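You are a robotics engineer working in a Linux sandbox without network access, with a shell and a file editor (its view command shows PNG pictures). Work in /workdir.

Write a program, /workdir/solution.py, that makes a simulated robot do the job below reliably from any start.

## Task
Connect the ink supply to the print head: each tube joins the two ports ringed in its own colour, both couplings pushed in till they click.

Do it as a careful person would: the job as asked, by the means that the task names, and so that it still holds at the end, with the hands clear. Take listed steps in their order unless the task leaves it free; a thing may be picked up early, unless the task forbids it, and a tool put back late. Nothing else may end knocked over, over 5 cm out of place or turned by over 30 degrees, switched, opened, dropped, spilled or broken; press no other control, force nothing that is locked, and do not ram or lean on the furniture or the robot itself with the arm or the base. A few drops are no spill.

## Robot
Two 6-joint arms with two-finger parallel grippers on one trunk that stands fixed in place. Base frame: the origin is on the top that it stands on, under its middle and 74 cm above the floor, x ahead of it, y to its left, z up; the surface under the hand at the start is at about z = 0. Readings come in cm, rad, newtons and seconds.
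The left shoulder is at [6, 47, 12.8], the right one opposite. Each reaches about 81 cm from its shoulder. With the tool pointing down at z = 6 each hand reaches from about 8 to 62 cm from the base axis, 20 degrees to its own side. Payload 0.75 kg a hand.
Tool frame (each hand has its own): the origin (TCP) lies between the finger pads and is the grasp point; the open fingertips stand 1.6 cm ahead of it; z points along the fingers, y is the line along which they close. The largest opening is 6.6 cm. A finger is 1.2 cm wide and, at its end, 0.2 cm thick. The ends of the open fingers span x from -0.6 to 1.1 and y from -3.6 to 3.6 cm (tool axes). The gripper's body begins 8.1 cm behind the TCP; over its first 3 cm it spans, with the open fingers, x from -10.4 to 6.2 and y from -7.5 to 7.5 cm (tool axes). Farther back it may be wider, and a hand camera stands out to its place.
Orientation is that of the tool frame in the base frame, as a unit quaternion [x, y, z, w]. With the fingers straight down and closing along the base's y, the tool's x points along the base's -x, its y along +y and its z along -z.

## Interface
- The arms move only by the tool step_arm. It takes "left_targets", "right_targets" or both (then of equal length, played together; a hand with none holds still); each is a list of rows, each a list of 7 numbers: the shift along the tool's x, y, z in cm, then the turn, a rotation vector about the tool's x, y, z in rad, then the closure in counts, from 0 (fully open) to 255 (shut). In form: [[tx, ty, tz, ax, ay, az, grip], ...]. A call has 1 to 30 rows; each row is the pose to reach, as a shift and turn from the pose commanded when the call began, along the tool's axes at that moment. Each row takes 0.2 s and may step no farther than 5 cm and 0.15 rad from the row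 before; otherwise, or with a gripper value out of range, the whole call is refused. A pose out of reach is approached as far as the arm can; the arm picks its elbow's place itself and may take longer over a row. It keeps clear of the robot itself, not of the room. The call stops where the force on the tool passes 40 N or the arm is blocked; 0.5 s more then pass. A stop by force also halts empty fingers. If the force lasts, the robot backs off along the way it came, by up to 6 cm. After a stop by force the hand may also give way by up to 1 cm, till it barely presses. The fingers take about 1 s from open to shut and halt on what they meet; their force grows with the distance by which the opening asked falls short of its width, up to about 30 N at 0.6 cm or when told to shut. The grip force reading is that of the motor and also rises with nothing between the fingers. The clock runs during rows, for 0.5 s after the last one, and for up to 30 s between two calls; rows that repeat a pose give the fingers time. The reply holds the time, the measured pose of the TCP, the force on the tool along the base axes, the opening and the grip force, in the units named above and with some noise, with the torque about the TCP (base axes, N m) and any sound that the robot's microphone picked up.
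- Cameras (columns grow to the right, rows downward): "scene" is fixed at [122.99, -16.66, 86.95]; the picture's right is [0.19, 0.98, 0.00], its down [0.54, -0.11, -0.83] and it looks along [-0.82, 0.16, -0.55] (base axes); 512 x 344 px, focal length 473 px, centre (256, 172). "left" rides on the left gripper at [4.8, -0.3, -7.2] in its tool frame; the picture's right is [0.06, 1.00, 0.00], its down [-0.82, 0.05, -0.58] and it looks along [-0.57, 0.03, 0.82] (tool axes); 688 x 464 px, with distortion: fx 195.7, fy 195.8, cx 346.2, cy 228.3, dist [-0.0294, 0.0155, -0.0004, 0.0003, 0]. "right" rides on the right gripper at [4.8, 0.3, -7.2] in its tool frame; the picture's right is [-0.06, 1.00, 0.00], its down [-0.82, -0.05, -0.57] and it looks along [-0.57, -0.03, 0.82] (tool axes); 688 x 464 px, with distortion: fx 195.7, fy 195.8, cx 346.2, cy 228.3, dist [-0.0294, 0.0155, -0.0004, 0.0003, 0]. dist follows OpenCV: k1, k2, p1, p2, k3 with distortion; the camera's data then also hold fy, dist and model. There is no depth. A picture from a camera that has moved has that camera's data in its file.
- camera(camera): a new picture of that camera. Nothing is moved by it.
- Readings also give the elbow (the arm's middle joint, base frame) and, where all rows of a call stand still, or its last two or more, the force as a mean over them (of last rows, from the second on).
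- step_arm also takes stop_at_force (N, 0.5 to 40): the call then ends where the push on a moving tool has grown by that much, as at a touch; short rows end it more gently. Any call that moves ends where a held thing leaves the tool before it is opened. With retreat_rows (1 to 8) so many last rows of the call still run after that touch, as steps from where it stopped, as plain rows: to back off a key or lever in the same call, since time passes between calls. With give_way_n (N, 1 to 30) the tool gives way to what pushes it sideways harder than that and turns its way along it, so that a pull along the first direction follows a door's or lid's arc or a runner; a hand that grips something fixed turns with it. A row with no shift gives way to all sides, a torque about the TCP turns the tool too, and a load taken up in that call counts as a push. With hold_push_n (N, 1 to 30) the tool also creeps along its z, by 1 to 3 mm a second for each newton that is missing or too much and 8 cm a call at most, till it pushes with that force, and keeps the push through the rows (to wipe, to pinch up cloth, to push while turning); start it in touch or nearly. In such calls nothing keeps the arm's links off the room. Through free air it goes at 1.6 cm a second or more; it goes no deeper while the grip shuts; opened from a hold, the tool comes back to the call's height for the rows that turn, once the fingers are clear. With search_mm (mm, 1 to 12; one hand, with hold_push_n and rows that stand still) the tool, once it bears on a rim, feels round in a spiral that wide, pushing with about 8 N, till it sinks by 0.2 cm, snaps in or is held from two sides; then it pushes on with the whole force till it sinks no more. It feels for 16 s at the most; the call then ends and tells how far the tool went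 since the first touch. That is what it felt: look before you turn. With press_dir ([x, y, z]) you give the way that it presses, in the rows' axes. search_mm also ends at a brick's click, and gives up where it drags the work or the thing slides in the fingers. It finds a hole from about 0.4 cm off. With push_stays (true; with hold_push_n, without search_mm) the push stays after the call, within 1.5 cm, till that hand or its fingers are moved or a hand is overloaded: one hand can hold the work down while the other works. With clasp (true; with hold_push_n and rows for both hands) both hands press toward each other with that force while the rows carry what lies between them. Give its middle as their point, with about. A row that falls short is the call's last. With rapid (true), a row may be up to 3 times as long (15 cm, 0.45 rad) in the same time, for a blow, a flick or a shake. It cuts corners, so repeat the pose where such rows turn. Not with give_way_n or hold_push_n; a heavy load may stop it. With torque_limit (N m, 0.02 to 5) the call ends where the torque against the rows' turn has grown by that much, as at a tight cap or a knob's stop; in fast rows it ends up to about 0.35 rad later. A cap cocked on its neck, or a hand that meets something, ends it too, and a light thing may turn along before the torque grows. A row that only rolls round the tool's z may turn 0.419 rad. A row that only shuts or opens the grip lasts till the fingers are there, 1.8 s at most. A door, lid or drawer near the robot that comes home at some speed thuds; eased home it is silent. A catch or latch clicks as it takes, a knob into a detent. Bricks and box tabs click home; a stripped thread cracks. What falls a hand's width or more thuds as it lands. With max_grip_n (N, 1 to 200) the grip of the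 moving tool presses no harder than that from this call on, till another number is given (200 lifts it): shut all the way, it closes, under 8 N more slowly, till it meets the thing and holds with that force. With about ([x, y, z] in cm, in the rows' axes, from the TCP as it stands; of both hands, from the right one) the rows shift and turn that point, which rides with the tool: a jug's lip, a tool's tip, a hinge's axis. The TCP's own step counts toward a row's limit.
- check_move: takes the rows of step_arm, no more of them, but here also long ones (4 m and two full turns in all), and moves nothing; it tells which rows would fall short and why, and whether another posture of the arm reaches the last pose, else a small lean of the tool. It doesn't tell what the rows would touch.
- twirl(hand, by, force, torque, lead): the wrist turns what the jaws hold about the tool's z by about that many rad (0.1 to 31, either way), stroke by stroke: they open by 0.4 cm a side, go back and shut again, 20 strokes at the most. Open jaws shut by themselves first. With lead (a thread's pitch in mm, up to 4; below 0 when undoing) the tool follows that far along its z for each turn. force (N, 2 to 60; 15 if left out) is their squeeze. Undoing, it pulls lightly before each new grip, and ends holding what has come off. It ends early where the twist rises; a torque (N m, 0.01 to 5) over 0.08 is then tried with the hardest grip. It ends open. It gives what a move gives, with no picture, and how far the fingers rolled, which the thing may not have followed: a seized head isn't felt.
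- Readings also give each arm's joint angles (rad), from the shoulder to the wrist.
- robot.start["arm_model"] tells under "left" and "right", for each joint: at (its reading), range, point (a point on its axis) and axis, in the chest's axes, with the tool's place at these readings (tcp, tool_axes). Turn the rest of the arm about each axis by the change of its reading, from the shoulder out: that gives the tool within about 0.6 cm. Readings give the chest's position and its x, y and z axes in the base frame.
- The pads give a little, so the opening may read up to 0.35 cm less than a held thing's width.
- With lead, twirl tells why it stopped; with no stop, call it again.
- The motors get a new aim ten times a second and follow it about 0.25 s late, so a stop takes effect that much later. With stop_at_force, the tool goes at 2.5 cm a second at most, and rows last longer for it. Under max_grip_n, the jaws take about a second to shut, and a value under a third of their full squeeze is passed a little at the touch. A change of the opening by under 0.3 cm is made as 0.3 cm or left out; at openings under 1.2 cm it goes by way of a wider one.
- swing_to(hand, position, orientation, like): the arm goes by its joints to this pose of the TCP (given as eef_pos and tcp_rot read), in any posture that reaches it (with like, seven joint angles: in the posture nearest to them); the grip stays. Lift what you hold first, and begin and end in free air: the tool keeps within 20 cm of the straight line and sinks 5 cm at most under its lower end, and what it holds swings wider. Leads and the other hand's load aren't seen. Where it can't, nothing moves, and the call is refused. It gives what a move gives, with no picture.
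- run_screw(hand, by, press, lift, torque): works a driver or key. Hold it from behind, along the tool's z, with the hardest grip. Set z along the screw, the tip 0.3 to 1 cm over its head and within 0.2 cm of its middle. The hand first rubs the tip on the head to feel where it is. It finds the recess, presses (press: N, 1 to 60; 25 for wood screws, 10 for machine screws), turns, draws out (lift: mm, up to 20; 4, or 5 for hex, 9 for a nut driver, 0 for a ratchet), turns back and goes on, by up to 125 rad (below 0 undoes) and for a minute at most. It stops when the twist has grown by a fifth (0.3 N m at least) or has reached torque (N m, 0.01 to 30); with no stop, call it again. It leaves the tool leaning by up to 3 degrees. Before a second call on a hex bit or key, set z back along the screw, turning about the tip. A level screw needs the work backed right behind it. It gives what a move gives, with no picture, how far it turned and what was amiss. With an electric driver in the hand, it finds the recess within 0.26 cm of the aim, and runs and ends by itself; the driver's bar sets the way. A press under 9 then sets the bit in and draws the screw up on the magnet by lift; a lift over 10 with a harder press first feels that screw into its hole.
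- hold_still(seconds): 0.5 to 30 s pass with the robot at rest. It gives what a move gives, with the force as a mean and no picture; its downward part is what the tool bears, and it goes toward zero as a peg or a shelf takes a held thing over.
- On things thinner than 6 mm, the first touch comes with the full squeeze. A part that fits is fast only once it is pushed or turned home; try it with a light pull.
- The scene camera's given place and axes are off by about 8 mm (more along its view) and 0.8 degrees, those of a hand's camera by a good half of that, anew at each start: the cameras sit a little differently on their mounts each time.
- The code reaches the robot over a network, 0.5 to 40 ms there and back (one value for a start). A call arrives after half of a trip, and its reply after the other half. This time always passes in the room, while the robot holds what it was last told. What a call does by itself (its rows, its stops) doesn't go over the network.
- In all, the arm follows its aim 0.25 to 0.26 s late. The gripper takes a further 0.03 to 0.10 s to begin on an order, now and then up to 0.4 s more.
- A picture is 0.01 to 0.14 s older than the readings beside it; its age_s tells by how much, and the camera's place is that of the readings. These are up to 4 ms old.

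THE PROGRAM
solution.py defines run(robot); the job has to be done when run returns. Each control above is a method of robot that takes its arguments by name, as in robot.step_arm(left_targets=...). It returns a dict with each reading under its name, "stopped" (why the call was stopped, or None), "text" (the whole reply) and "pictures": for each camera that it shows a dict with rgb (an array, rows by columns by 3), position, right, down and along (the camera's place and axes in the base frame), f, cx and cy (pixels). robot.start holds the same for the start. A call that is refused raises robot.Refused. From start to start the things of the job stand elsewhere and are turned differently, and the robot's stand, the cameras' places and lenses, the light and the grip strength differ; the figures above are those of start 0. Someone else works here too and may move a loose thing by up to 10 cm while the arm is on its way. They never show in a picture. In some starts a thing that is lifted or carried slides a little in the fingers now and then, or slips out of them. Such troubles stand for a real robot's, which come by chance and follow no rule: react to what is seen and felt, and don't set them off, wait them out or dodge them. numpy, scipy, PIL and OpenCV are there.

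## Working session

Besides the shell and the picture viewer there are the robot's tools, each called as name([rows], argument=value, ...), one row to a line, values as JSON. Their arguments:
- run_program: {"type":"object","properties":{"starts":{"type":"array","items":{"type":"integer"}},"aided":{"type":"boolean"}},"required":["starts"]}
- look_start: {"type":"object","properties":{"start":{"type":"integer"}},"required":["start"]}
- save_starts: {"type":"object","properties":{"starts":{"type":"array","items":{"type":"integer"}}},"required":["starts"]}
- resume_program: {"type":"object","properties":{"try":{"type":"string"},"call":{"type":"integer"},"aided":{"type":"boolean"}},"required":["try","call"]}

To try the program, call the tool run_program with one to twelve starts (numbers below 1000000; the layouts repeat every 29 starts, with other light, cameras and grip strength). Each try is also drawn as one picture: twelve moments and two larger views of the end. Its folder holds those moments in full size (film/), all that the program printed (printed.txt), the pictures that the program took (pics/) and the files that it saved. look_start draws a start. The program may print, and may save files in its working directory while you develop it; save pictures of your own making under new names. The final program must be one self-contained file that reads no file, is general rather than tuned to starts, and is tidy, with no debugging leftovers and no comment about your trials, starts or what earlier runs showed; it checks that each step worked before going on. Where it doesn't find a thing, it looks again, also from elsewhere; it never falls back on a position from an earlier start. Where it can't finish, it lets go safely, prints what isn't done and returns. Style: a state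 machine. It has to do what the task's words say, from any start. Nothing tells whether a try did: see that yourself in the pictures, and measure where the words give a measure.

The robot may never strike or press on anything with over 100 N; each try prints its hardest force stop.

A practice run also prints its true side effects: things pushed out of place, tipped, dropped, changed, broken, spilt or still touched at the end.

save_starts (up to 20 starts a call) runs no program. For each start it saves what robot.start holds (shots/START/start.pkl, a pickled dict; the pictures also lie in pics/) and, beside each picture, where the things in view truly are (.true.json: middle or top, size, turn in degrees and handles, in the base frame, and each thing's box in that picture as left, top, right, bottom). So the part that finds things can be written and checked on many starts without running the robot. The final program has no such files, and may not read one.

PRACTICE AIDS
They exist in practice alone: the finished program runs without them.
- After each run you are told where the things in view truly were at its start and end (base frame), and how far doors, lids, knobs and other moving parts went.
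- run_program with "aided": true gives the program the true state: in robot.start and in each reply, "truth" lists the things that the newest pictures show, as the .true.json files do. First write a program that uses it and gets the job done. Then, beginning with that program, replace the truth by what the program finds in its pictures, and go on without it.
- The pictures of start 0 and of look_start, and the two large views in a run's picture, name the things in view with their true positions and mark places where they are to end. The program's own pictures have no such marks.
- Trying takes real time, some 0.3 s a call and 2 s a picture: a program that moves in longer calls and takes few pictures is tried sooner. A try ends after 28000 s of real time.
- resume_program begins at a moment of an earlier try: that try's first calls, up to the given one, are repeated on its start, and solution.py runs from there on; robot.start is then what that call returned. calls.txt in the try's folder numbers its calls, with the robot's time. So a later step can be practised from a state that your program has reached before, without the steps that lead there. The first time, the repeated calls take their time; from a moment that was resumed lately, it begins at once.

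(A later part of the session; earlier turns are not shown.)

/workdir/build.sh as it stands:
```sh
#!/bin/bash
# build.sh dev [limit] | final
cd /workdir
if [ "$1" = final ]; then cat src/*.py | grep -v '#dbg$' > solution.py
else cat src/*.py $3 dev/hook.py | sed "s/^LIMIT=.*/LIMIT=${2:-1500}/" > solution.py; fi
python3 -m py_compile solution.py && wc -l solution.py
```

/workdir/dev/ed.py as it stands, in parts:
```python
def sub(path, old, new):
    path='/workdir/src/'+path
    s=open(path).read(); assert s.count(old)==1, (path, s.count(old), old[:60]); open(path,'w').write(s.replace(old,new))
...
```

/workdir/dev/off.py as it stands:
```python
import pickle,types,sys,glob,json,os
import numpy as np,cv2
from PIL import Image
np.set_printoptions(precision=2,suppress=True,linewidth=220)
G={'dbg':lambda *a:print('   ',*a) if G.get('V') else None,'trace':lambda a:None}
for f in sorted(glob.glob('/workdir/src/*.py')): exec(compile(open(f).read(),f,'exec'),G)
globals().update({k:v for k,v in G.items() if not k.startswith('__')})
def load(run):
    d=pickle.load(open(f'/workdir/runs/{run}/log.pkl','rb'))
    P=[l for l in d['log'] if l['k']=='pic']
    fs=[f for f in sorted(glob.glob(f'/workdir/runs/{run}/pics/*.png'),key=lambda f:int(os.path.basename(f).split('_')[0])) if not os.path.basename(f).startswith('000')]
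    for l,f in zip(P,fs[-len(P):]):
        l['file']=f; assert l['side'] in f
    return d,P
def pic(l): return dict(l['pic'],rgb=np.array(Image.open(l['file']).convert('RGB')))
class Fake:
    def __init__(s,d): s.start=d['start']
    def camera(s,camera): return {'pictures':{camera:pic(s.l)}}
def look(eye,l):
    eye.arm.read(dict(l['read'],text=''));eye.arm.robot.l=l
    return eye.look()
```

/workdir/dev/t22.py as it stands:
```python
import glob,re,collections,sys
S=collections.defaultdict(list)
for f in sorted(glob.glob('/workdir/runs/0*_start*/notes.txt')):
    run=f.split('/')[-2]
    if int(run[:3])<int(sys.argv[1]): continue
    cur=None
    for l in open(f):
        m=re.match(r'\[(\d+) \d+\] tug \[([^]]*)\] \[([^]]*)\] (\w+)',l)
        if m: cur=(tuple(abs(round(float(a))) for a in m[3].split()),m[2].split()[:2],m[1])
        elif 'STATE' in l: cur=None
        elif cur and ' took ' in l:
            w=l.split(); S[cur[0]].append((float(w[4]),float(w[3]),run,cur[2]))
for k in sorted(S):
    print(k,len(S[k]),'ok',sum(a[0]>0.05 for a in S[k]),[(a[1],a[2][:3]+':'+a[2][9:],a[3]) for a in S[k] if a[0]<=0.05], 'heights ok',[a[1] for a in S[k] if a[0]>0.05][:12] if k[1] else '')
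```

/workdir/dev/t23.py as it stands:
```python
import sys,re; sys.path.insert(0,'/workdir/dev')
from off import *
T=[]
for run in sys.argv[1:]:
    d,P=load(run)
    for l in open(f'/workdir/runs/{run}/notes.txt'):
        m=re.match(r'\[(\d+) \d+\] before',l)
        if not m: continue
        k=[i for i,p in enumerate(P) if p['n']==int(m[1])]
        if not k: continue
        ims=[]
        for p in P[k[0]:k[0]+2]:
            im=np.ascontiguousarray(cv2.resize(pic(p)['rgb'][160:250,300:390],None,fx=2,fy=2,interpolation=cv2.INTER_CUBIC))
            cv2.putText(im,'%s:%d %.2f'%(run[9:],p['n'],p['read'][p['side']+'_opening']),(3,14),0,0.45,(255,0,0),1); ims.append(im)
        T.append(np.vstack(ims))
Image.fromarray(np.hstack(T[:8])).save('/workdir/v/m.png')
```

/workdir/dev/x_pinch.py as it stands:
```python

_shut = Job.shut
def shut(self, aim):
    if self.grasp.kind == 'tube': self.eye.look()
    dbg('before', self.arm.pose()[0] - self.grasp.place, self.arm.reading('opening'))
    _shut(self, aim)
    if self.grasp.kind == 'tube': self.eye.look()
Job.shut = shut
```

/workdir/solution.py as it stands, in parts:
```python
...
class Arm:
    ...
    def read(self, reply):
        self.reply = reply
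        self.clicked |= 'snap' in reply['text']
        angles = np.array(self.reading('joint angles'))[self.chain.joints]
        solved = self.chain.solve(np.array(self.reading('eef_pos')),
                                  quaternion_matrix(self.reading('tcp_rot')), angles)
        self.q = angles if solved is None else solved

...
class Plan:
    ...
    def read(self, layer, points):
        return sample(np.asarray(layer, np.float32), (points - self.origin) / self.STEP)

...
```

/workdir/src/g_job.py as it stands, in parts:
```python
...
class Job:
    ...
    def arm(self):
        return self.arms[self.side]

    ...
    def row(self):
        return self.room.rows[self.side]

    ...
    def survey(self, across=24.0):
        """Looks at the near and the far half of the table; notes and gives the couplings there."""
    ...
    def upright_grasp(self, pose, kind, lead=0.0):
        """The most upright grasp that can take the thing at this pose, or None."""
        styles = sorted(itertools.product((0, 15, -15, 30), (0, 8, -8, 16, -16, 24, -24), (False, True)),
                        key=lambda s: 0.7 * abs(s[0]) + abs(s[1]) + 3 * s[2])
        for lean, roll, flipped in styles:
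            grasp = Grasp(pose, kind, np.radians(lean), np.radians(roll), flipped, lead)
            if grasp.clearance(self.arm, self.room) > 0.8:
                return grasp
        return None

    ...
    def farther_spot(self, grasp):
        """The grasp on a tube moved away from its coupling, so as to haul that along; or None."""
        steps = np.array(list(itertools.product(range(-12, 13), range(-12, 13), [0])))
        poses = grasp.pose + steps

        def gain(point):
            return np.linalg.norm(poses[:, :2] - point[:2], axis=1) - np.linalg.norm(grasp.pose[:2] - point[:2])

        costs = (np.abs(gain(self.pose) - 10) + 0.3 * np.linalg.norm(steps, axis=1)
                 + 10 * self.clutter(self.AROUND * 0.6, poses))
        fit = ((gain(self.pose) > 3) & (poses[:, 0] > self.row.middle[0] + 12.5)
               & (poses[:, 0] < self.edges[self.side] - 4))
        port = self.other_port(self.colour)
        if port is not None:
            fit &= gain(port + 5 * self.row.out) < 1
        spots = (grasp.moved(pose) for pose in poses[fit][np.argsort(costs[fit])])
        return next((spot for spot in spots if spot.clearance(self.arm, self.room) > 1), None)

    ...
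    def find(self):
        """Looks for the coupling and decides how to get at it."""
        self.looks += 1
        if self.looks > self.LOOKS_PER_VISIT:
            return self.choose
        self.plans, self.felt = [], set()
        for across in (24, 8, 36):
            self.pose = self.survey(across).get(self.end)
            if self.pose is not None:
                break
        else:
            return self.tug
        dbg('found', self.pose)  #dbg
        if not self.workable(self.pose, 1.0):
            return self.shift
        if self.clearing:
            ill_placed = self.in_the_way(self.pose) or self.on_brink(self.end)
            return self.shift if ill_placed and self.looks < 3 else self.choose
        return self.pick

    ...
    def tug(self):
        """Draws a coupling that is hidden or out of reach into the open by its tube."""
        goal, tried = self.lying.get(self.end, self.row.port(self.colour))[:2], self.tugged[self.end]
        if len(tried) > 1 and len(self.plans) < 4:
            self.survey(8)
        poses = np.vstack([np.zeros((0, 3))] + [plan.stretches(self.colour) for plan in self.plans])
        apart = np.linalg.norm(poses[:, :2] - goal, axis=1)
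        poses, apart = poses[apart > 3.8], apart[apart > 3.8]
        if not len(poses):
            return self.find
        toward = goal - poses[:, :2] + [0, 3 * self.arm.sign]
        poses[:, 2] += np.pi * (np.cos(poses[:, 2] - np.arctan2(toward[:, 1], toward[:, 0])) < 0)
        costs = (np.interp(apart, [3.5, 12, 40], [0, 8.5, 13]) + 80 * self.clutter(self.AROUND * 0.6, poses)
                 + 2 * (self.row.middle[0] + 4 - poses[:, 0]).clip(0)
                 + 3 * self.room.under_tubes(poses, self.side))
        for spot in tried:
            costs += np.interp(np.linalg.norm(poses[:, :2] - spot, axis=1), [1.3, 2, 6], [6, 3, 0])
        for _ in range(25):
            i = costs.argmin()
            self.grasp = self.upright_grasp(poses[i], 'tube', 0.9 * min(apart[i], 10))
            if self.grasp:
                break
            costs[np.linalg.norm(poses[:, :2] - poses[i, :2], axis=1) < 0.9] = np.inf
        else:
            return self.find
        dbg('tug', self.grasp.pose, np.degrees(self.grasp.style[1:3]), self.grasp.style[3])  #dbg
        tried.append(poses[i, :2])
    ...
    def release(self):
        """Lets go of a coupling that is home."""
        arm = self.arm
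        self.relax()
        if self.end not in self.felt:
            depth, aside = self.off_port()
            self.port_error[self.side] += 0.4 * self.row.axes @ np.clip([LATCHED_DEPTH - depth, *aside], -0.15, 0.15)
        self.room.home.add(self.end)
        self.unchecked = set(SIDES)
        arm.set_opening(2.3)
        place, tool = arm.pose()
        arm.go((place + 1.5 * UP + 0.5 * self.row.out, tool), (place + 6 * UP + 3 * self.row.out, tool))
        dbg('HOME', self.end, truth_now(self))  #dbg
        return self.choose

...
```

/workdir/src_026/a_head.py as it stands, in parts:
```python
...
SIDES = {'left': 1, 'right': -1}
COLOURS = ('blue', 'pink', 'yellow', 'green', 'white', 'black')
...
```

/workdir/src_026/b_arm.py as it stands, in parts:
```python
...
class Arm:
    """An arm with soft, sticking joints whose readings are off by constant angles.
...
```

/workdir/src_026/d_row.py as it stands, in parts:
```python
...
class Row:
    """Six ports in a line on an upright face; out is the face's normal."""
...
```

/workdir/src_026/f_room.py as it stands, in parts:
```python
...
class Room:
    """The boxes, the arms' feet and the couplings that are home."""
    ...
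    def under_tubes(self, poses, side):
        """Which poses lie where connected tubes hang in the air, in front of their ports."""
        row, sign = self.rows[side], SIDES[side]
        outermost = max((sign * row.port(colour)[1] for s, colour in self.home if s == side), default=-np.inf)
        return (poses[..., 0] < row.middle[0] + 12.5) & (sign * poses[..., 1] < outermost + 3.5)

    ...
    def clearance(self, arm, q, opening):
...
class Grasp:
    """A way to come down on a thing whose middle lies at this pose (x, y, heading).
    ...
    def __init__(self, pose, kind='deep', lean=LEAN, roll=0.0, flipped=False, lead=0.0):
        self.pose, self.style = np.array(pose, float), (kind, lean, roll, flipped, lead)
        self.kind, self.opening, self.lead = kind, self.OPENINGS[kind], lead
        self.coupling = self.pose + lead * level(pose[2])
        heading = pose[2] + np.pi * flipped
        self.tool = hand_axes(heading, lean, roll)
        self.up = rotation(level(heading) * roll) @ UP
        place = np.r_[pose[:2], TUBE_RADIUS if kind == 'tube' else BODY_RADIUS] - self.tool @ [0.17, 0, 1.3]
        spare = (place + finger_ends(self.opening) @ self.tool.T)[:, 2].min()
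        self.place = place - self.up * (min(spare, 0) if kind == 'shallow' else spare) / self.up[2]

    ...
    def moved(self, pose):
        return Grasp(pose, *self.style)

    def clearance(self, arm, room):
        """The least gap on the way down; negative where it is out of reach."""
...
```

View /workdir/v/m.png

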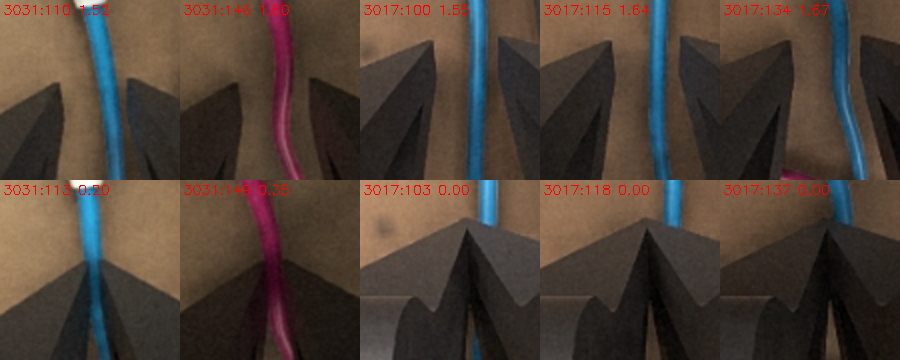

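```bash
cd /workdir && python3 - <<'E'
import sys; sys.path.insert(0,'dev')
from ed import *
g='g_job.py'
sub('f_room.py','''        spare = (place + finger_ends''','''        if kind == 'tube':
            # Of two slanted fingers the lower comes down close by the tube, or the upper passes over it.
            place += 1.3 * self.tool[2, 1] * self.tool[:, 1]
        spare = (place + finger_ends''')
sub(g,"            if grasp.clearance(self.arm, self.room) > 0.8:","            if grasp.clearance(self.arm, self.room) > 0.65:")
sub(g,"self.survey(8)","self.survey(11)")
sub(g,"for across in (24, 8, 36):","for across in (24, 11, 36):")
sub(g,'''                 + 3 * self.room.under_tubes(poses, self.side))''','''                 + 0.3 * (-self.arm.sign * poses[:, 1]).clip(0) + 3 * self.room.under_tubes(poses, self.side))''')
E
./build.sh dev 230 dev/x_pinch.py
```

```text
1744 solution.py
```

run_program(starts=[3031,3017,3028,1010])

```text
start 3031: the program ran to its end; ended at 231 s after 171 calls; force stops 0; side effects: none; picture: runs/028_start3031/film.png
truly, at the start (base frame, cm): yellow ink tube middle [42.3, 12.7, 0.3]; yellow coupling middle [43.7, -13.6, 0.7], turned -177.0 degrees; yellow coupling middle [41.0, 38.9, 0.7], turned 3.0 degrees; black ink tube middle [38.8, 0.3, 0.3]; black coupling middle [38.4, -26.0, 0.7], turned 179.0 degrees; black coupling middle [39.3, 26.5, 0.7], turned -1.0 degrees; green ink tube middle [34.1, 5.1, 0.3]; green coupling middle [34.6, -21.2, 0.7], turned -179.0 degrees; green coupling middle [33.7, 31.3, 0.7], turned -178.0 degrees; pink ink tube middle [22.1, 3.6, 0.5]; pink coupling middle [16.9, -21.9, 0.7], turned 177.0 degrees; pink coupling middle [24.7, 29.0, 0.7], turned 14.0 degrees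; white ink tube middle [21.8, 10.4, 0.4]; white coupling middle [24.7, -15.6, 0.7], turned 180.0 degrees; white coupling middle [21.6, 36.1, 0.7], turned -15.0 degrees; blue ink tube middle [21.6, -2.8, 0.3]
truly, at the end (base frame, cm): yellow ink tube middle [39.0, -1.3, 0.4]; yellow coupling middle [35.1, -27.2, 0.7], turned 166.0 degrees; yellow coupling middle [41.4, 24.9, 0.7], turned -4.0 degrees; black ink tube middle [38.8, 0.3, 0.3]; black coupling middle [38.4, -26.0, 0.7], turned 179.0 degrees; black coupling middle [39.2, 26.5, 0.7], turned -1.0 degrees; green ink tube middle [34.1, 5.1, 0.3]; green coupling middle [34.6, -21.2, 0.7], turned -179.0 degrees; green coupling middle [33.7, 31.3, 0.7], turned -178.0 degrees; pink ink tube middle [29.3, 9.9, 0.4]; pink coupling middle [23.7, -15.1, 1.1], turned 49.0 degrees; white ink tube middle [22.9, -0.8, 0.4]; white coupling middle [25.9, -26.8, 0.7], turned -175.0 degrees; white coupling middle [21.0, 25.3, 0.7], turned 1.0 degrees; blue ink tube middle [24.0, -4.4, 0.4]; blue coupling middle [29.8, -29.2, 0.7], turned 31.0 degrees
calls 172 sim 231.1 real 428 cpu 10

start 3017: the program ran to its end; ended at 232 s after 178 calls; force stops 0; side effects: il blue tube b is still touched; picture: runs/028_start3017/film.png
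truly, at the start (base frame, cm): yellow ink tube middle [42.8, 3.1, 0.3]; yellow coupling middle [43.6, -23.2, 0.7], turned -178.0 degrees; yellow coupling middle [42.1, 29.4, 0.7], turned 2.0 degrees; black ink tube middle [39.9, -4.7, 0.3]; black coupling middle [40.4, -31.0, 0.7], turned -179.0 degrees; black coupling middle [39.5, 21.6, 0.7], turned 1.0 degrees; green ink tube middle [32.8, 10.1, 0.3]; green coupling middle [33.1, -16.1, 0.7], turned -179.0 degrees; green coupling middle [32.5, 36.4, 0.7], turned -178.0 degrees; pink ink tube middle [25.6, -5.5, 0.4]; pink coupling middle [31.5, -30.3, 0.7], turned -3.0 degrees; pink coupling middle [17.1, 19.1, 0.7], turned -171.0 degrees; white ink tube middle [28.8, 3.2, 0.5]; white coupling middle [24.1, -20.7, 0.7], turned 140.0 degrees; white coupling middle [19.1, 25.7, 0.7], turned 45.0 degrees; blue ink tube middle [22.8, 6.4, 0.3]
truly, at the end (base frame, cm): yellow ink tube middle [42.8, 3.1, 0.3]; yellow coupling middle [43.6, -23.2, 0.7], turned -178.0 degrees; yellow coupling middle [42.1, 29.4, 0.7], turned 2.0 degrees; black ink tube middle [39.9, -4.7, 0.3]; black coupling middle [40.4, -31.0, 0.7], turned -179.0 degrees; black coupling middle [39.5, 21.6, 0.7], turned 1.0 degrees; green ink tube middle [33.8, 0.5, 0.3]; green coupling middle [34.9, -25.7, 0.7], turned -177.0 degrees; green coupling middle [32.7, 26.8, 0.7], turned 1.0 degrees; pink ink tube middle [28.3, -3.0, 0.4]; pink coupling middle [31.5, -29.0, 0.7], turned 10.0 degrees; pink coupling middle [21.2, 21.7, 0.7], turned -148.0 degrees; white ink tube middle [30.4, 4.6, 0.4]; white coupling middle [24.5, -20.2, 0.7], turned -16.0 degrees; white coupling middle [27.0, 29.9, 0.7], turned -160.0 degrees; blue ink tube middle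 [27.3, 3.7, 1.3]
calls 179 sim 231.9 real 432 cpu 9

start 3028: the program ran to its end; ended at 231 s after 172 calls; force stops 0; side effects: none; picture: runs/028_start3028/film.png
truly, at the start (base frame, cm): yellow ink tube middle [41.7, 7.9, 0.3]; yellow coupling middle [42.8, -18.4, 0.7], turned -177.0 degrees; yellow coupling middle [40.6, 34.2, 0.7], turned 2.0 degrees; black ink tube middle [41.0, -2.4, 0.3]; black coupling middle [42.5, -28.6, 0.7], turned -177.0 degrees; black coupling middle [39.7, 23.8, 0.7], turned -174.0 degrees; green ink tube middle [24.5, 10.5, 0.3]; green coupling middle [18.6, -15.0, 0.8], turned -9.0 degrees; green coupling middle [27.9, 36.5, 0.7], turned 172.0 degrees; pink ink tube middle [34.9, -6.1, 0.3]; pink coupling middle [37.0, -32.3, 0.7], turned 5.0 degrees; pink coupling middle [32.7, 20.1, 0.7], turned -175.0 degrees; white ink tube middle [19.8, 4.7, 0.3]; white coupling middle [17.2, -20.9, 0.7], turned 157.0 degrees; white coupling middle [18.2, 30.9, 0.7], turned 5.0 degrees; blue ink tube middle [23.6, -6.3, 0.4]
truly, at the end (base frame, cm): yellow ink tube middle [41.7, 7.9, 0.3]; yellow coupling middle [42.8, -18.4, 0.7], turned -177.0 degrees; yellow coupling middle [40.6, 34.2, 0.7], turned 2.0 degrees; black ink tube middle [41.0, -2.4, 0.3]; black coupling middle [42.5, -28.6, 0.7], turned -177.0 degrees; black coupling middle [39.7, 23.8, 0.7], turned -174.0 degrees; green ink tube middle [25.3, 16.6, 0.4]; green coupling middle [22.9, -9.4, 0.8], turned 152.0 degrees; green coupling middle [28.3, 42.6, 0.7], turned -16.0 degrees; pink ink tube middle [34.9, -6.1, 0.3]; pink coupling middle [37.0, -32.3, 0.7], turned 5.0 degrees; pink coupling middle [32.7, 20.1, 0.7], turned -175.0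 degrees; white ink tube middle [25.3, -0.4, 0.6]; white coupling middle [26.0, -26.6, 0.8], turned 21.0 degrees; white coupling middle [28.2, 25.5, 0.8], turned 152.0 degrees; blue ink tube middle [25.8, -2.7, 0.3]
calls 173 sim 231.2 real 448 cpu 10

start 1010: the program ran to its end; ended at 234 s after 156 calls; force stops 0; side effects: none; picture: runs/028_start1010/film.png
truly, at the start (base frame, cm): yellow ink tube middle [41.5, 13.0, 0.3]; yellow coupling middle [43.1, -13.2, 0.7], turned -176.0 degrees; yellow coupling middle [39.9, 39.2, 0.7], turned 3.0 degrees; black ink tube middle [37.5, -7.9, 0.3]; black coupling middle [36.2, -34.2, 0.7], turned 179.0 degrees; black coupling middle [38.9, 18.3, 0.7], turned -3.0 degrees; green ink tube middle [36.4, 0.8, 0.3]; green coupling middle [38.1, -25.3, 0.8], turned 105.0 degrees; green coupling middle [36.0, 27.1, 0.7], turned -1.0 degrees; pink ink tube middle [30.4, -1.9, 0.3]; pink coupling middle [30.3, -28.2, 0.7], turned 0.0 degrees; pink coupling middle [30.4, 24.4, 0.7], turned 180.0 degrees; white ink tube middle [27.2, 0.2, 0.3]; white coupling middle [27.2, -26.1, 0.7], turned -167.0 degrees; white coupling middle [27.1, 26.4, 0.7], turned 0.0 degrees; blue ink tube middle [19.7, -8.4, 0.3]
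truly, at the end (base frame, cm): yellow ink tube middle [41.5, 13.0, 0.3]; yellow coupling middle [43.1, -13.2, 0.7], turned -176.0 degrees; yellow coupling middle [39.9, 39.2, 0.7], turned 3.0 degrees; black ink tube middle [36.3, 0.4, 0.4]; black coupling middle [36.7, -25.8, 0.7], turned 179.0 degrees; black coupling middle [33.1, 26.4, 0.7], turned 8.0 degrees; green ink tube middle [36.4, 0.9, 0.4]; green coupling middle [38.3, -25.3, 0.7], turned -178.0 degrees; green coupling middle [36.1, 27.1, 0.7], turned 1.0 degrees; pink ink tube middle [30.4, -1.9, 0.3]; pink coupling middle [30.3, -28.2, 0.7], turned 0.0 degrees; pink coupling middle [30.4, 24.4, 0.7], turned 180.0 degrees; white ink tube middle [27.2, 0.2, 0.3]; white coupling middle [27.2, -26.1, 0.7], turned -180.0 degrees; white coupling middle [27.2, 26.4, 0.7], turned 0.0 degrees; blue ink tube middle [22.2, -9.3, 0.7]
calls 157 sim 233.6 real 419 cpu 24
```

```bash
cd /workdir && python3 dev/t22.py 28; python3 dev/notes.py 028_start3031,028_start3017,028_start3028,028_start1010 | grep -E "tug|====" | cut -c1-170; python3 dev/t23.py 028_start3017 028_start3028 028_start1010 028_start3031 && echo ok
```

```text
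(0, 24) 2 ok 2 [] heights ok [-0.27, -0.26]
(15, 24) 3 ok 2 [(-0.39, '028:3017', '100')] heights ok [-0.35, -0.26]
(30, 24) 1 ok 0 [(-0.23, '028:3028', '88')] heights ok []
===== 028_start3031
[100 136] R-blue 20,-29,h260 >shift >tug at 21,-25,h261 to 31,-27,h-66/0.3 {before [0.04 -0.1 0.05] 1.60} took(-0.35,0.33)
[122 164] R-pink 18,-22,h263 >shift >tug at 21,-6,h234
[128 171] R-pink 18,-22,h264 >shift >tug at 20,-8,h252 haul 30,-2,h252 {before [-0.17 0.01 0.12] 1.60} took(-0.26,0.30)
===== 028_start3017
[90 120] R-blue 18,-19,h263 >shift >tug at 18,-14,h252
[96 128] R-blue 17,-19,h261 >shift >tug at 20,-9,h261 to 28,-26,h-81/0.4 {before [-0.06 -0.1 0.01] 1.61} took(-0.39,0.00)
[111 147] R-blue 17,-19,h264 >shift >tug at 20,-3,h243 haul 29,4,h252 {before [0.03 -0.29 0.07] 1.58} took(-0.27,0.34)
===== 028_start3028
[84 114] R-green 19,-14,h258 >shift >tug at 20,-6,h261 to 28,-27,h-81/0.6 {before [0.07 0.11 0.08] 1.67} took(-0.23,0.00)
[99 133] R-green 19,-14,h260 >shift >tug at 22,-0,h252 haul 30,5,h252 {before [-0.1 -0.01 0.2] 1.57} took(-0.26,0.27)
===== 028_start1010
[105 144] L-blue 17,16,h96 >shift >tug at 20,-8,h99
[111 153] L-blue 17,16,h97 >shift >tug at 20,-8,h99
[117 165] L-blue 17,16,h96 >shift >tug at 23,-18,h108
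[127 182] L-blue 17,16,h97 >shift >tug at 22,-13,h108
[137 200] L-blue 17,16,h96 >shift >tug at 21,-11,h99
[147 216] L-blue 17,16,h96 >shift >tug at 23,-18,h108
ok
```

View /workdir/v/m.png

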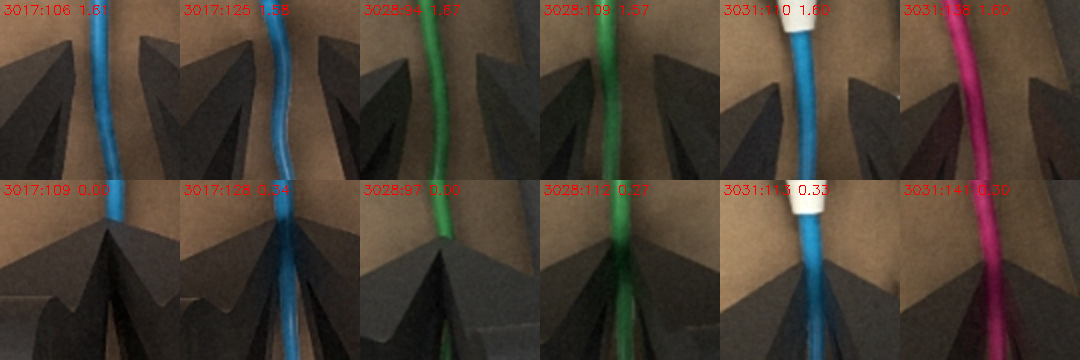

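```bash
cd /workdir && sed -n '/^\[105 /,/^\[137 /p' runs/028_start1010/notes.txt | grep -E "tug \[|close|haul|WAY" | cut -c1-110; python3 dev/notes.py 019_start1010 | grep blue | cut -c1-150 | head -6; cat > dev/t24.py <<'E'
import sys; sys.path.insert(0,'/workdir/dev')
from off import *
d,P=load('028_start1010')
arms={s:Arm(Fake(d),s) for s in SIDES}; room=Room(arms.values())
room.rows={'left':Row([15.9,15,0],3.8,list(COLOURS)),'right':Row([15.9,-16.55,0],4.5,list(COLOURS))}
for side,a in arms.items():
  for lean,roll in ((0,16),(0,24),(0,28),(0,32),(15,24),(30,24)):
    o=[]
    for y in (-8,0,8,16,24):
        best=None
        for x in np.arange(16.6,26,0.2):
            if any(Grasp([x,y*a.sign,a.sign*np.pi/2],'tube',np.radians(lean),np.radians(r),f).clearance(a,room)>0.65 for r in (roll,-roll) for f in (0,1)): best=round(x-15.9,1);break
        o.append(best)
    print(side,lean,roll,[None if v is None else float(v) for v in o])
  break
E
python3 dev/t24.py
```

```text
[109 147] tug [20.12 -7.52  1.73] [ 0. 24.] False
[111 153] close [20.22 -7.45  1.73] [0.11 0.07 0.  ] 0.00
[111 153] haul None
[115 159] tug [20.15 -7.74  1.73] [ 0. 24.] False
[117 165] close [20.32 -7.74  1.73] [ 0.17 -0.    0.  ] 0.00
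[117 165] haul None
[125 175] tug [ 22.82 -17.97   1.88] [ 30. -24.] True
[127 182] close [ 22.99 -17.96   1.88] [0.17 0.01 0.  ] 0.00
[127 182] haul None
[135 194] tug [ 21.59 -13.42   1.88] [-15.  24.] False
[137 200] close [ 21.61 -13.55   1.88] [ 0.02 -0.13  0.  ] 0.00
[62 87] R-blue 20,-34,h273 >shift to 31,-34,h-53/1.1 took(-0.07,1.25)
[77 107] R-blue 30,-35,h299
[101 141] L-blue 17,15,h96 >shift >tug at 18,9,h99 to 29,30,h77/2.2 took(-0.18,0.00)
[114 158] L-blue 17,15,h95 >shift >tug
[118 164] L-blue 17,15,h93 >shift >tug
[122 170] L-blue 17,15,h95 >shift >tug
left 0 16 [None, 6.1, 4.9, 4.9, 4.9]
left 0 24 [None, 4.5, 3.3, 3.3, 3.3]
left 0 28 [None, 3.9, 2.7, 2.7, 2.7]
left 0 32 [None, 3.5, 2.3, 2.3, 2.3]
left 15 24 [4.9, 4.3, 3.7, 3.7, 3.1]
left 30 24 [5.5, 4.3, 4.3, 4.3, 3.3]
```

```bash
cd /workdir && python3 - <<'E'
import sys; sys.path.insert(0,'dev')
from ed import *
g='g_job.py'
sub(g,'''        styles = sorted(itertools.product((0, 15, -15, 30), (0, 8, -8, 16, -16, 24, -24), (False, True)),
                        key=lambda s: 0.7 * abs(s[0]) + abs(s[1]) + 3 * s[2])
        for lean, roll, flipped in styles:
            grasp = Grasp(pose, kind, np.radians(lean), np.radians(roll), flipped, lead)
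''','''        slants = list(itertools.product((0, 15, -15, 30), (0, 8, 16, 24)))
        if kind == 'tube':
            # Fingertips that slant both ways meet a tube with their corners only, and lose it.
            slants = [(lean, roll) for lean, roll in slants if abs(lean) + roll < 32] + [(0, 28), (0, 32)]
        styles = [(lean, way * roll, flipped) for (lean, roll), way, flipped
                  in itertools.product(slants, (1, -1), (False, True)) if roll or way > 0]
        for lean, roll, flipped in sorted(styles, key=lambda s: 0.7 * abs(s[0]) + abs(s[1]) + 3 * s[2]):
            grasp = Grasp(pose, kind, np.radians(lean), np.radians(roll), flipped, lead)
''')
sub(g,'''        fit = ((gain(self.pose) > 3) & (poses[:, 0] > self.row.middle[0] + 12.5)
''','''        fit = ((np.linalg.norm(steps, axis=1) > 5) & (poses[:, 0] > self.row.middle[0] + 12.5)
''')
sub(g,'''        spots = (grasp.moved(pose) for pose in poses[fit][np.argsort(costs[fit])])
''','''        spots = (Grasp(pose, 'tube', 0.0, 0.0, grasp.flipped) for pose in poses[fit][np.argsort(costs[fit])])
''')
sub('f_room.py',"self.kind, self.opening, self.lead = kind, self.OPENINGS[kind], lead","self.kind, self.opening, self.flipped, self.lead = kind, self.OPENINGS[kind], flipped, lead")
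sub(g,'''        self.room.home.add(self.end)
''','''        self.room.home.add(self.end)
        self.visits[self.other_side, self.colour] = 0
''')
sub(g,"        for _ in range(25):\n            i = costs.argmin()","        for _ in range(40):\n            i = costs.argmin()")
E
grep -n "self.lying\[self.end\] = spot.coupling" src/g_job.py; ./build.sh dev 250 dev/x_pinch.py
```

```text
328:        self.lying[self.end] = spot.coupling
1749 solution.py
```

run_program(starts=[1010,3028,3017,3031])

```text
start 1010: the program ran to its end; ended at 251 s after 187 calls; force stops 0; side effects: il blue tube a is still touched; picture: runs/029_start1010/film.png
truly, at the start (base frame, cm): yellow ink tube middle [41.5, 13.0, 0.3]; yellow coupling middle [43.1, -13.2, 0.7], turned -176.0 degrees; yellow coupling middle [39.9, 39.2, 0.7], turned 3.0 degrees; black ink tube middle [37.5, -7.9, 0.3]; black coupling middle [36.2, -34.2, 0.7], turned 179.0 degrees; black coupling middle [38.9, 18.3, 0.7], turned -3.0 degrees; green ink tube middle [36.4, 0.8, 0.3]; green coupling middle [38.1, -25.3, 0.8], turned 105.0 degrees; green coupling middle [36.0, 27.1, 0.7], turned -1.0 degrees; pink ink tube middle [30.4, -1.9, 0.3]; pink coupling middle [30.3, -28.2, 0.7], turned 0.0 degrees; pink coupling middle [30.4, 24.4, 0.7], turned 180.0 degrees; white ink tube middle [27.2, 0.2, 0.3]; white coupling middle [27.2, -26.1, 0.7], turned -167.0 degrees; white coupling middle [27.1, 26.4, 0.7], turned 0.0 degrees; blue ink tube middle [19.7, -8.4, 0.3]
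truly, at the end (base frame, cm): yellow ink tube middle [41.5, 13.0, 0.3]; yellow coupling middle [43.1, -13.2, 0.7], turned -176.0 degrees; yellow coupling middle [39.9, 39.2, 0.7], turned 3.0 degrees; black ink tube middle [36.3, 0.4, 0.4]; black coupling middle [36.8, -25.8, 0.7], turned 178.0 degrees; black coupling middle [33.1, 26.4, 0.7], turned 12.0 degrees; green ink tube middle [36.4, 0.9, 0.4]; green coupling middle [38.3, -25.3, 0.7], turned -175.0 degrees; green coupling middle [36.1, 27.1, 0.7], turned 1.0 degrees; pink ink tube middle [31.6, -2.2, 0.3]; pink coupling middle [30.6, -28.4, 0.7], turned -7.0 degrees; pink coupling middle [30.6, 24.0, 0.7], turned -172.0 degrees; white ink tube middle [28.2, 3.2, 0.3]; white coupling middle [29.9, -22.8, 0.7], turned -3.0 degrees; white coupling middle [26.8, 29.4, 0.7], turned 178.0 degrees; blue ink tube middle [29.5, 3.6, 2.4]
calls 188 sim 251.3 real 356 cpu 9

start 3028: the program ran to its end; ended at 250 s after 182 calls; force stops 0; side effects: none; picture: runs/029_start3028/film.png
truly, at the start (base frame, cm): yellow ink tube middle [41.7, 7.9, 0.3]; yellow coupling middle [42.8, -18.4, 0.7], turned -177.0 degrees; yellow coupling middle [40.6, 34.2, 0.7], turned 2.0 degrees; black ink tube middle [41.0, -2.4, 0.3]; black coupling middle [42.5, -28.6, 0.7], turned -177.0 degrees; black coupling middle [39.7, 23.8, 0.7], turned -174.0 degrees; green ink tube middle [24.5, 10.5, 0.3]; green coupling middle [18.6, -15.0, 0.8], turned -9.0 degrees; green coupling middle [27.9, 36.5, 0.7], turned 172.0 degrees; pink ink tube middle [34.9, -6.1, 0.3]; pink coupling middle [37.0, -32.3, 0.7], turned 5.0 degrees; pink coupling middle [32.7, 20.1, 0.7], turned -175.0 degrees; white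 ink tube middle [19.8, 4.7, 0.3]; white coupling middle [17.2, -20.9, 0.7], turned 157.0 degrees; white coupling middle [18.2, 30.9, 0.7], turned 5.0 degrees; blue ink tube middle [23.6, -6.3, 0.4]
truly, at the end (base frame, cm): yellow ink tube middle [41.7, 7.9, 0.3]; yellow coupling middle [42.8, -18.4, 0.7], turned -177.0 degrees; yellow coupling middle [40.6, 34.2, 0.7], turned 2.0 degrees; black ink tube middle [41.0, -2.4, 0.3]; black coupling middle [42.5, -28.6, 0.7], turned -177.0 degrees; black coupling middle [39.7, 23.8, 0.7], turned -174.0 degrees; green ink tube middle [27.5, -0.2, 0.5]; green coupling middle [28.4, -26.3, 0.7], turned 179.0 degrees; green coupling middle [27.2, 26.0, 0.7], turned -3.0 degrees; pink ink tube middle [34.9, -6.1, 0.3]; pink coupling middle [37.0, -32.3, 0.7], turned 5.0 degrees; pink coupling middle [32.7, 20.1, 0.7], turned -175.0 degrees; white ink tube middle [28.6, -4.3, 1.3]; white coupling middle [29.7, -29.2, 0.7], turned 165.0 degrees; white coupling middle [17.2, 13.1, 4.0], turned 90.0 degrees; blue ink tube middle [27.3, -0.9, 0.3]
calls 183 sim 250.1 real 343 cpu 9

start 3017: the program ran to its end; ended at 250 s after 194 calls; force stops 0; side effects: il blue tube a is still touched; picture: runs/029_start3017/film.png
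truly, at the start (base frame, cm): yellow ink tube middle [42.8, 3.1, 0.3]; yellow coupling middle [43.6, -23.2, 0.7], turned -178.0 degrees; yellow coupling middle [42.1, 29.4, 0.7], turned 2.0 degrees; black ink tube middle [39.9, -4.7, 0.3]; black coupling middle [40.4, -31.0, 0.7], turned -179.0 degrees; black coupling middle [39.5, 21.6, 0.7], turned 1.0 degrees; green ink tube middle [32.8, 10.1, 0.3]; green coupling middle [33.1, -16.1, 0.7], turned -179.0 degrees; green coupling middle [32.5, 36.4, 0.7], turned -178.0 degrees; pink ink tube middle [25.6, -5.5, 0.4]; pink coupling middle [31.5, -30.3, 0.7], turned -3.0 degrees; pink coupling middle [17.1, 19.1, 0.7], turned -171.0 degrees; white ink tube middle [28.8, 3.2, 0.5]; white coupling middle [24.1, -20.7, 0.7], turned 140.0 degrees; white coupling middle [19.1, 25.7, 0.7], turned 45.0 degrees; blue ink tube middle [22.8, 6.4, 0.3]
truly, at the end (base frame, cm): yellow ink tube middle [42.8, 3.1, 0.3]; yellow coupling middle [43.6, -23.2, 0.7], turned -178.0 degrees; yellow coupling middle [42.1, 29.4, 0.7], turned 2.0 degrees; black ink tube middle [39.9, -4.7, 0.3]; black coupling middle [40.4, -31.0, 0.7], turned -179.0 degrees; black coupling middle [39.5, 21.6, 0.7], turned 1.0 degrees; green ink tube middle [34.2, 0.5, 0.3]; green coupling middle [35.0, -25.7, 0.7], turned -177.0 degrees; green coupling middle [32.7, 26.8, 0.7], turned 1.0 degrees; pink ink tube middle [31.8, 0.0, 0.4]; pink coupling middle [31.1, -26.2, 0.7], turned 3.0 degrees; pink coupling middle [37.3, 25.4, 0.7], turned 153.0 degrees; white ink tube middle [31.1, 2.9, 0.4]; white coupling middle [23.3, -20.9, 0.7], turned -35.0 degrees; white coupling middle [28.0, 28.2, 0.7], turned -164.0 degrees; blue ink tube middle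 [27.2, -1.9, 1.2]
calls 195 sim 250.1 real 340 cpu 9

start 3031: the program ran to its end; ended at 251 s after 190 calls; force stops 0; side effects: none; picture: runs/029_start3031/film.png
truly, at the start (base frame, cm): yellow ink tube middle [42.3, 12.7, 0.3]; yellow coupling middle [43.7, -13.6, 0.7], turned -177.0 degrees; yellow coupling middle [41.0, 38.9, 0.7], turned 3.0 degrees; black ink tube middle [38.8, 0.3, 0.3]; black coupling middle [38.4, -26.0, 0.7], turned 179.0 degrees; black coupling middle [39.3, 26.5, 0.7], turned -1.0 degrees; green ink tube middle [34.1, 5.1, 0.3]; green coupling middle [34.6, -21.2, 0.7], turned -179.0 degrees; green coupling middle [33.7, 31.3, 0.7], turned -178.0 degrees; pink ink tube middle [22.1, 3.6, 0.5]; pink coupling middle [16.9, -21.9, 0.7], turned 177.0 degrees; pink coupling middle [24.7, 29.0, 0.7], turned 14.0 degrees; white ink tube middle [21.8, 10.4, 0.4]; white coupling middle [24.7, -15.6, 0.7], turned 180.0 degrees; white coupling middle [21.6, 36.1, 0.7], turned -15.0 degrees; blue ink tube middle [21.6, -2.8, 0.3]
truly, at the end (base frame, cm): yellow ink tube middle [38.9, -1.0, 0.4]; yellow coupling middle [35.1, -27.0, 0.7], turned 167.0 degrees; yellow coupling middle [41.3, 25.1, 0.7], turned -4.0 degrees; black ink tube middle [38.8, 0.3, 0.3]; black coupling middle [38.4, -26.0, 0.7], turned 179.0 degrees; black coupling middle [39.2, 26.5, 0.7], turned -2.0 degrees; green ink tube middle [34.1, 5.0, 0.3]; green coupling middle [34.6, -21.2, 0.7], turned -179.0 degrees; green coupling middle [33.7, 31.3, 0.7], turned -178.0 degrees; pink ink tube middle [29.7, 9.8, 0.5]; pink coupling middle [24.3, -14.7, 0.7], turned 140.0 degrees; pink coupling middle [25.4, 35.2, 0.7], turned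 18.0 degrees; white ink tube middle [28.6, 0.4, 0.4]; white coupling middle [24.8, -25.3, 0.7], turned 170.0 degrees; white coupling middle [26.0, 26.1, 0.7], turned 18.0 degrees; blue ink tube middle [32.0, 4.9, 0.5]
calls 191 sim 250.9 real 336 cpu 10
```

```bash
cd /workdir && python3 dev/t22.py 29; python3 dev/notes.py 029_start3031,029_start3017,029_start3028,029_start1010 | grep -E "tug|====" | sed 's/{before[^}]*}//' | cut -c1-170; grep -h "tug \[" runs/029_*/notes.txt | cut -c1-70
```

```text
(0, 0) 1 ok 1 [] heights ok 
(0, 24) 1 ok 1 [] heights ok [-0.17]
(0, 28) 2 ok 2 [] heights ok [-0.15, -0.3]
(0, 32) 2 ok 2 [] heights ok [-0.18, -0.43]
===== 029_start3031
[100 136] R-blue 20,-29,h260 >shift >tug at 21,-25,h252 to 30,-27,h-76/0.3  took(-0.30,0.33)
[122 163] R-pink 18,-22,h264 >shift >tug at 21,-6,h243 haul 31,1,h243  took(-0.17,0.35)
===== 029_start3017
[90 120] R-blue 18,-19,h262 >shift >tug at 18,-14,h252 to 27,-26,h-83/0.4  took(-0.43,0.31)
[136 177] L-pink 17,20,h112 >shift >tug at 20,15,h117 to 37,26,h69/0.8  took(-0.15,0.31)
===== 029_start3028
===== 029_start1010
[105 144] L-blue 17,16,h96 >shift >tug at 18,9,h99 to 30,30,h76/1.7  took(-0.18,0.32)
[153 207] R-blue 28,-26,h281 >pick c0.50 >shift c0.47 >tug at 27,-16,h270 to 33,-21,h-74/0.9  took(0.19,0.36)
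[109 147] tug [18.05  9.21  1.73] [ 0. 32.] False
[161 218] tug [ 26.74 -16.45   4.71] [0. 0.] False
[94 123] tug [ 18.48 -13.53   4.4 ] [  0. -32.] False
[140 180] tug [19.97 14.55  2.04] [ 0. 28.] False
[104 139] tug [ 20.67 -24.6    4.4 ] [  0. -28.] False
[126 167] tug [21.46 -5.81  4.24] [  0. -24.] False
```

```bash
cd /workdir && ./build.sh final && python3 - <<'E'
import ast,re,collections
src=open('solution.py').read(); t=ast.parse(src)
words=collections.Counter(re.findall(r'[A-Za-z_][A-Za-z_0-9]*',src))
for n in ast.walk(t):
    if isinstance(n,(ast.FunctionDef,ast.ClassDef)) and words[n.name]<2: print('unused def',n.name)
    if isinstance(n,ast.FunctionDef):
        st={x.id for x in ast.walk(n) if isinstance(x,ast.Name) and isinstance(x.ctx,ast.Store)}|{a.arg for a in n.args.args}
        ld={x.id for x in ast.walk(n) if isinstance(x,ast.Name) and isinstance(x.ctx,ast.Load)}
        u=st-ld-{'_','self'}
        if u: print('unused local',n.name,u)
st={x.attr for x in ast.walk(t) if isinstance(x,ast.Attribute) and isinstance(x.ctx,ast.Store)}
ld={x.attr for x in ast.walk(t) if isinstance(x,ast.Attribute) and isinstance(x.ctx,ast.Load)}
print('attrs never read',st-ld)
print('consts',[w for w in words if w.isupper() and len(w)>2 and words[w]<2])
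L=src.split('\n'); print('long',collections.Counter(min(len(l)//5*5,130) for l in L if len(l)>100))
for i,l in enumerate(L):
    if len(l)>110: print(i,len(l),l.strip()[:60])
print([n.name for n in ast.walk(t) if isinstance(n,ast.FunctionDef) and not ast.get_docstring(n) and len(n.body)>4])
E
grep -n "dbg\|trace(\|truth" solution.py
```

```text
1668 solution.py
attrs never read {'height'}
consts ['COLLAR_END', 'TCP', 'INTER_LINEAR', 'BORDER_REPLICATE', 'RETR_EXTERNAL', 'CHAIN_APPROX_NONE', 'MORPH_CLOSE', 'MORPH_OPEN', 'MORPH_ELLIPSE']
long Counter({100: 27, 105: 20, 110: 8, 115: 3})
365 111 past(red + blue, -0.26, -0.42) * past(blue, -0.06, -0.14) * 
1154 112 fit &= np.linalg.norm(spots - far_end, axis=1) < max(TUBE_LE
1156 113 reach = max(TUBE_LENGTH + 4, np.linalg.norm(now - far_end[:2
1169 112 return np.linalg.norm(poses[:, :2] - point[:2], axis=1) - np
1427 115 if (beside_coupling and self.looks % 3 == 1) or (self.looks 
1585 117 self.port_error[self.side] += 0.4 * self.row.axes @ np.clip(
1620 115 sighting = gaps and self.travel(place, hand_axes(np.pi)) and
['__init__', '__init__', 'read', '__init__', 'put', 'fit', '__init__', '__init__', '__init__', 'carry', 'misfit']
45:    return skew * np.arctan2(sine, (np.trace(matrix) - 1) / 2) / max(sine, 1e-12)
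1489:        # The camera and the fingertips differ on where the table is; the truth lies between.
```

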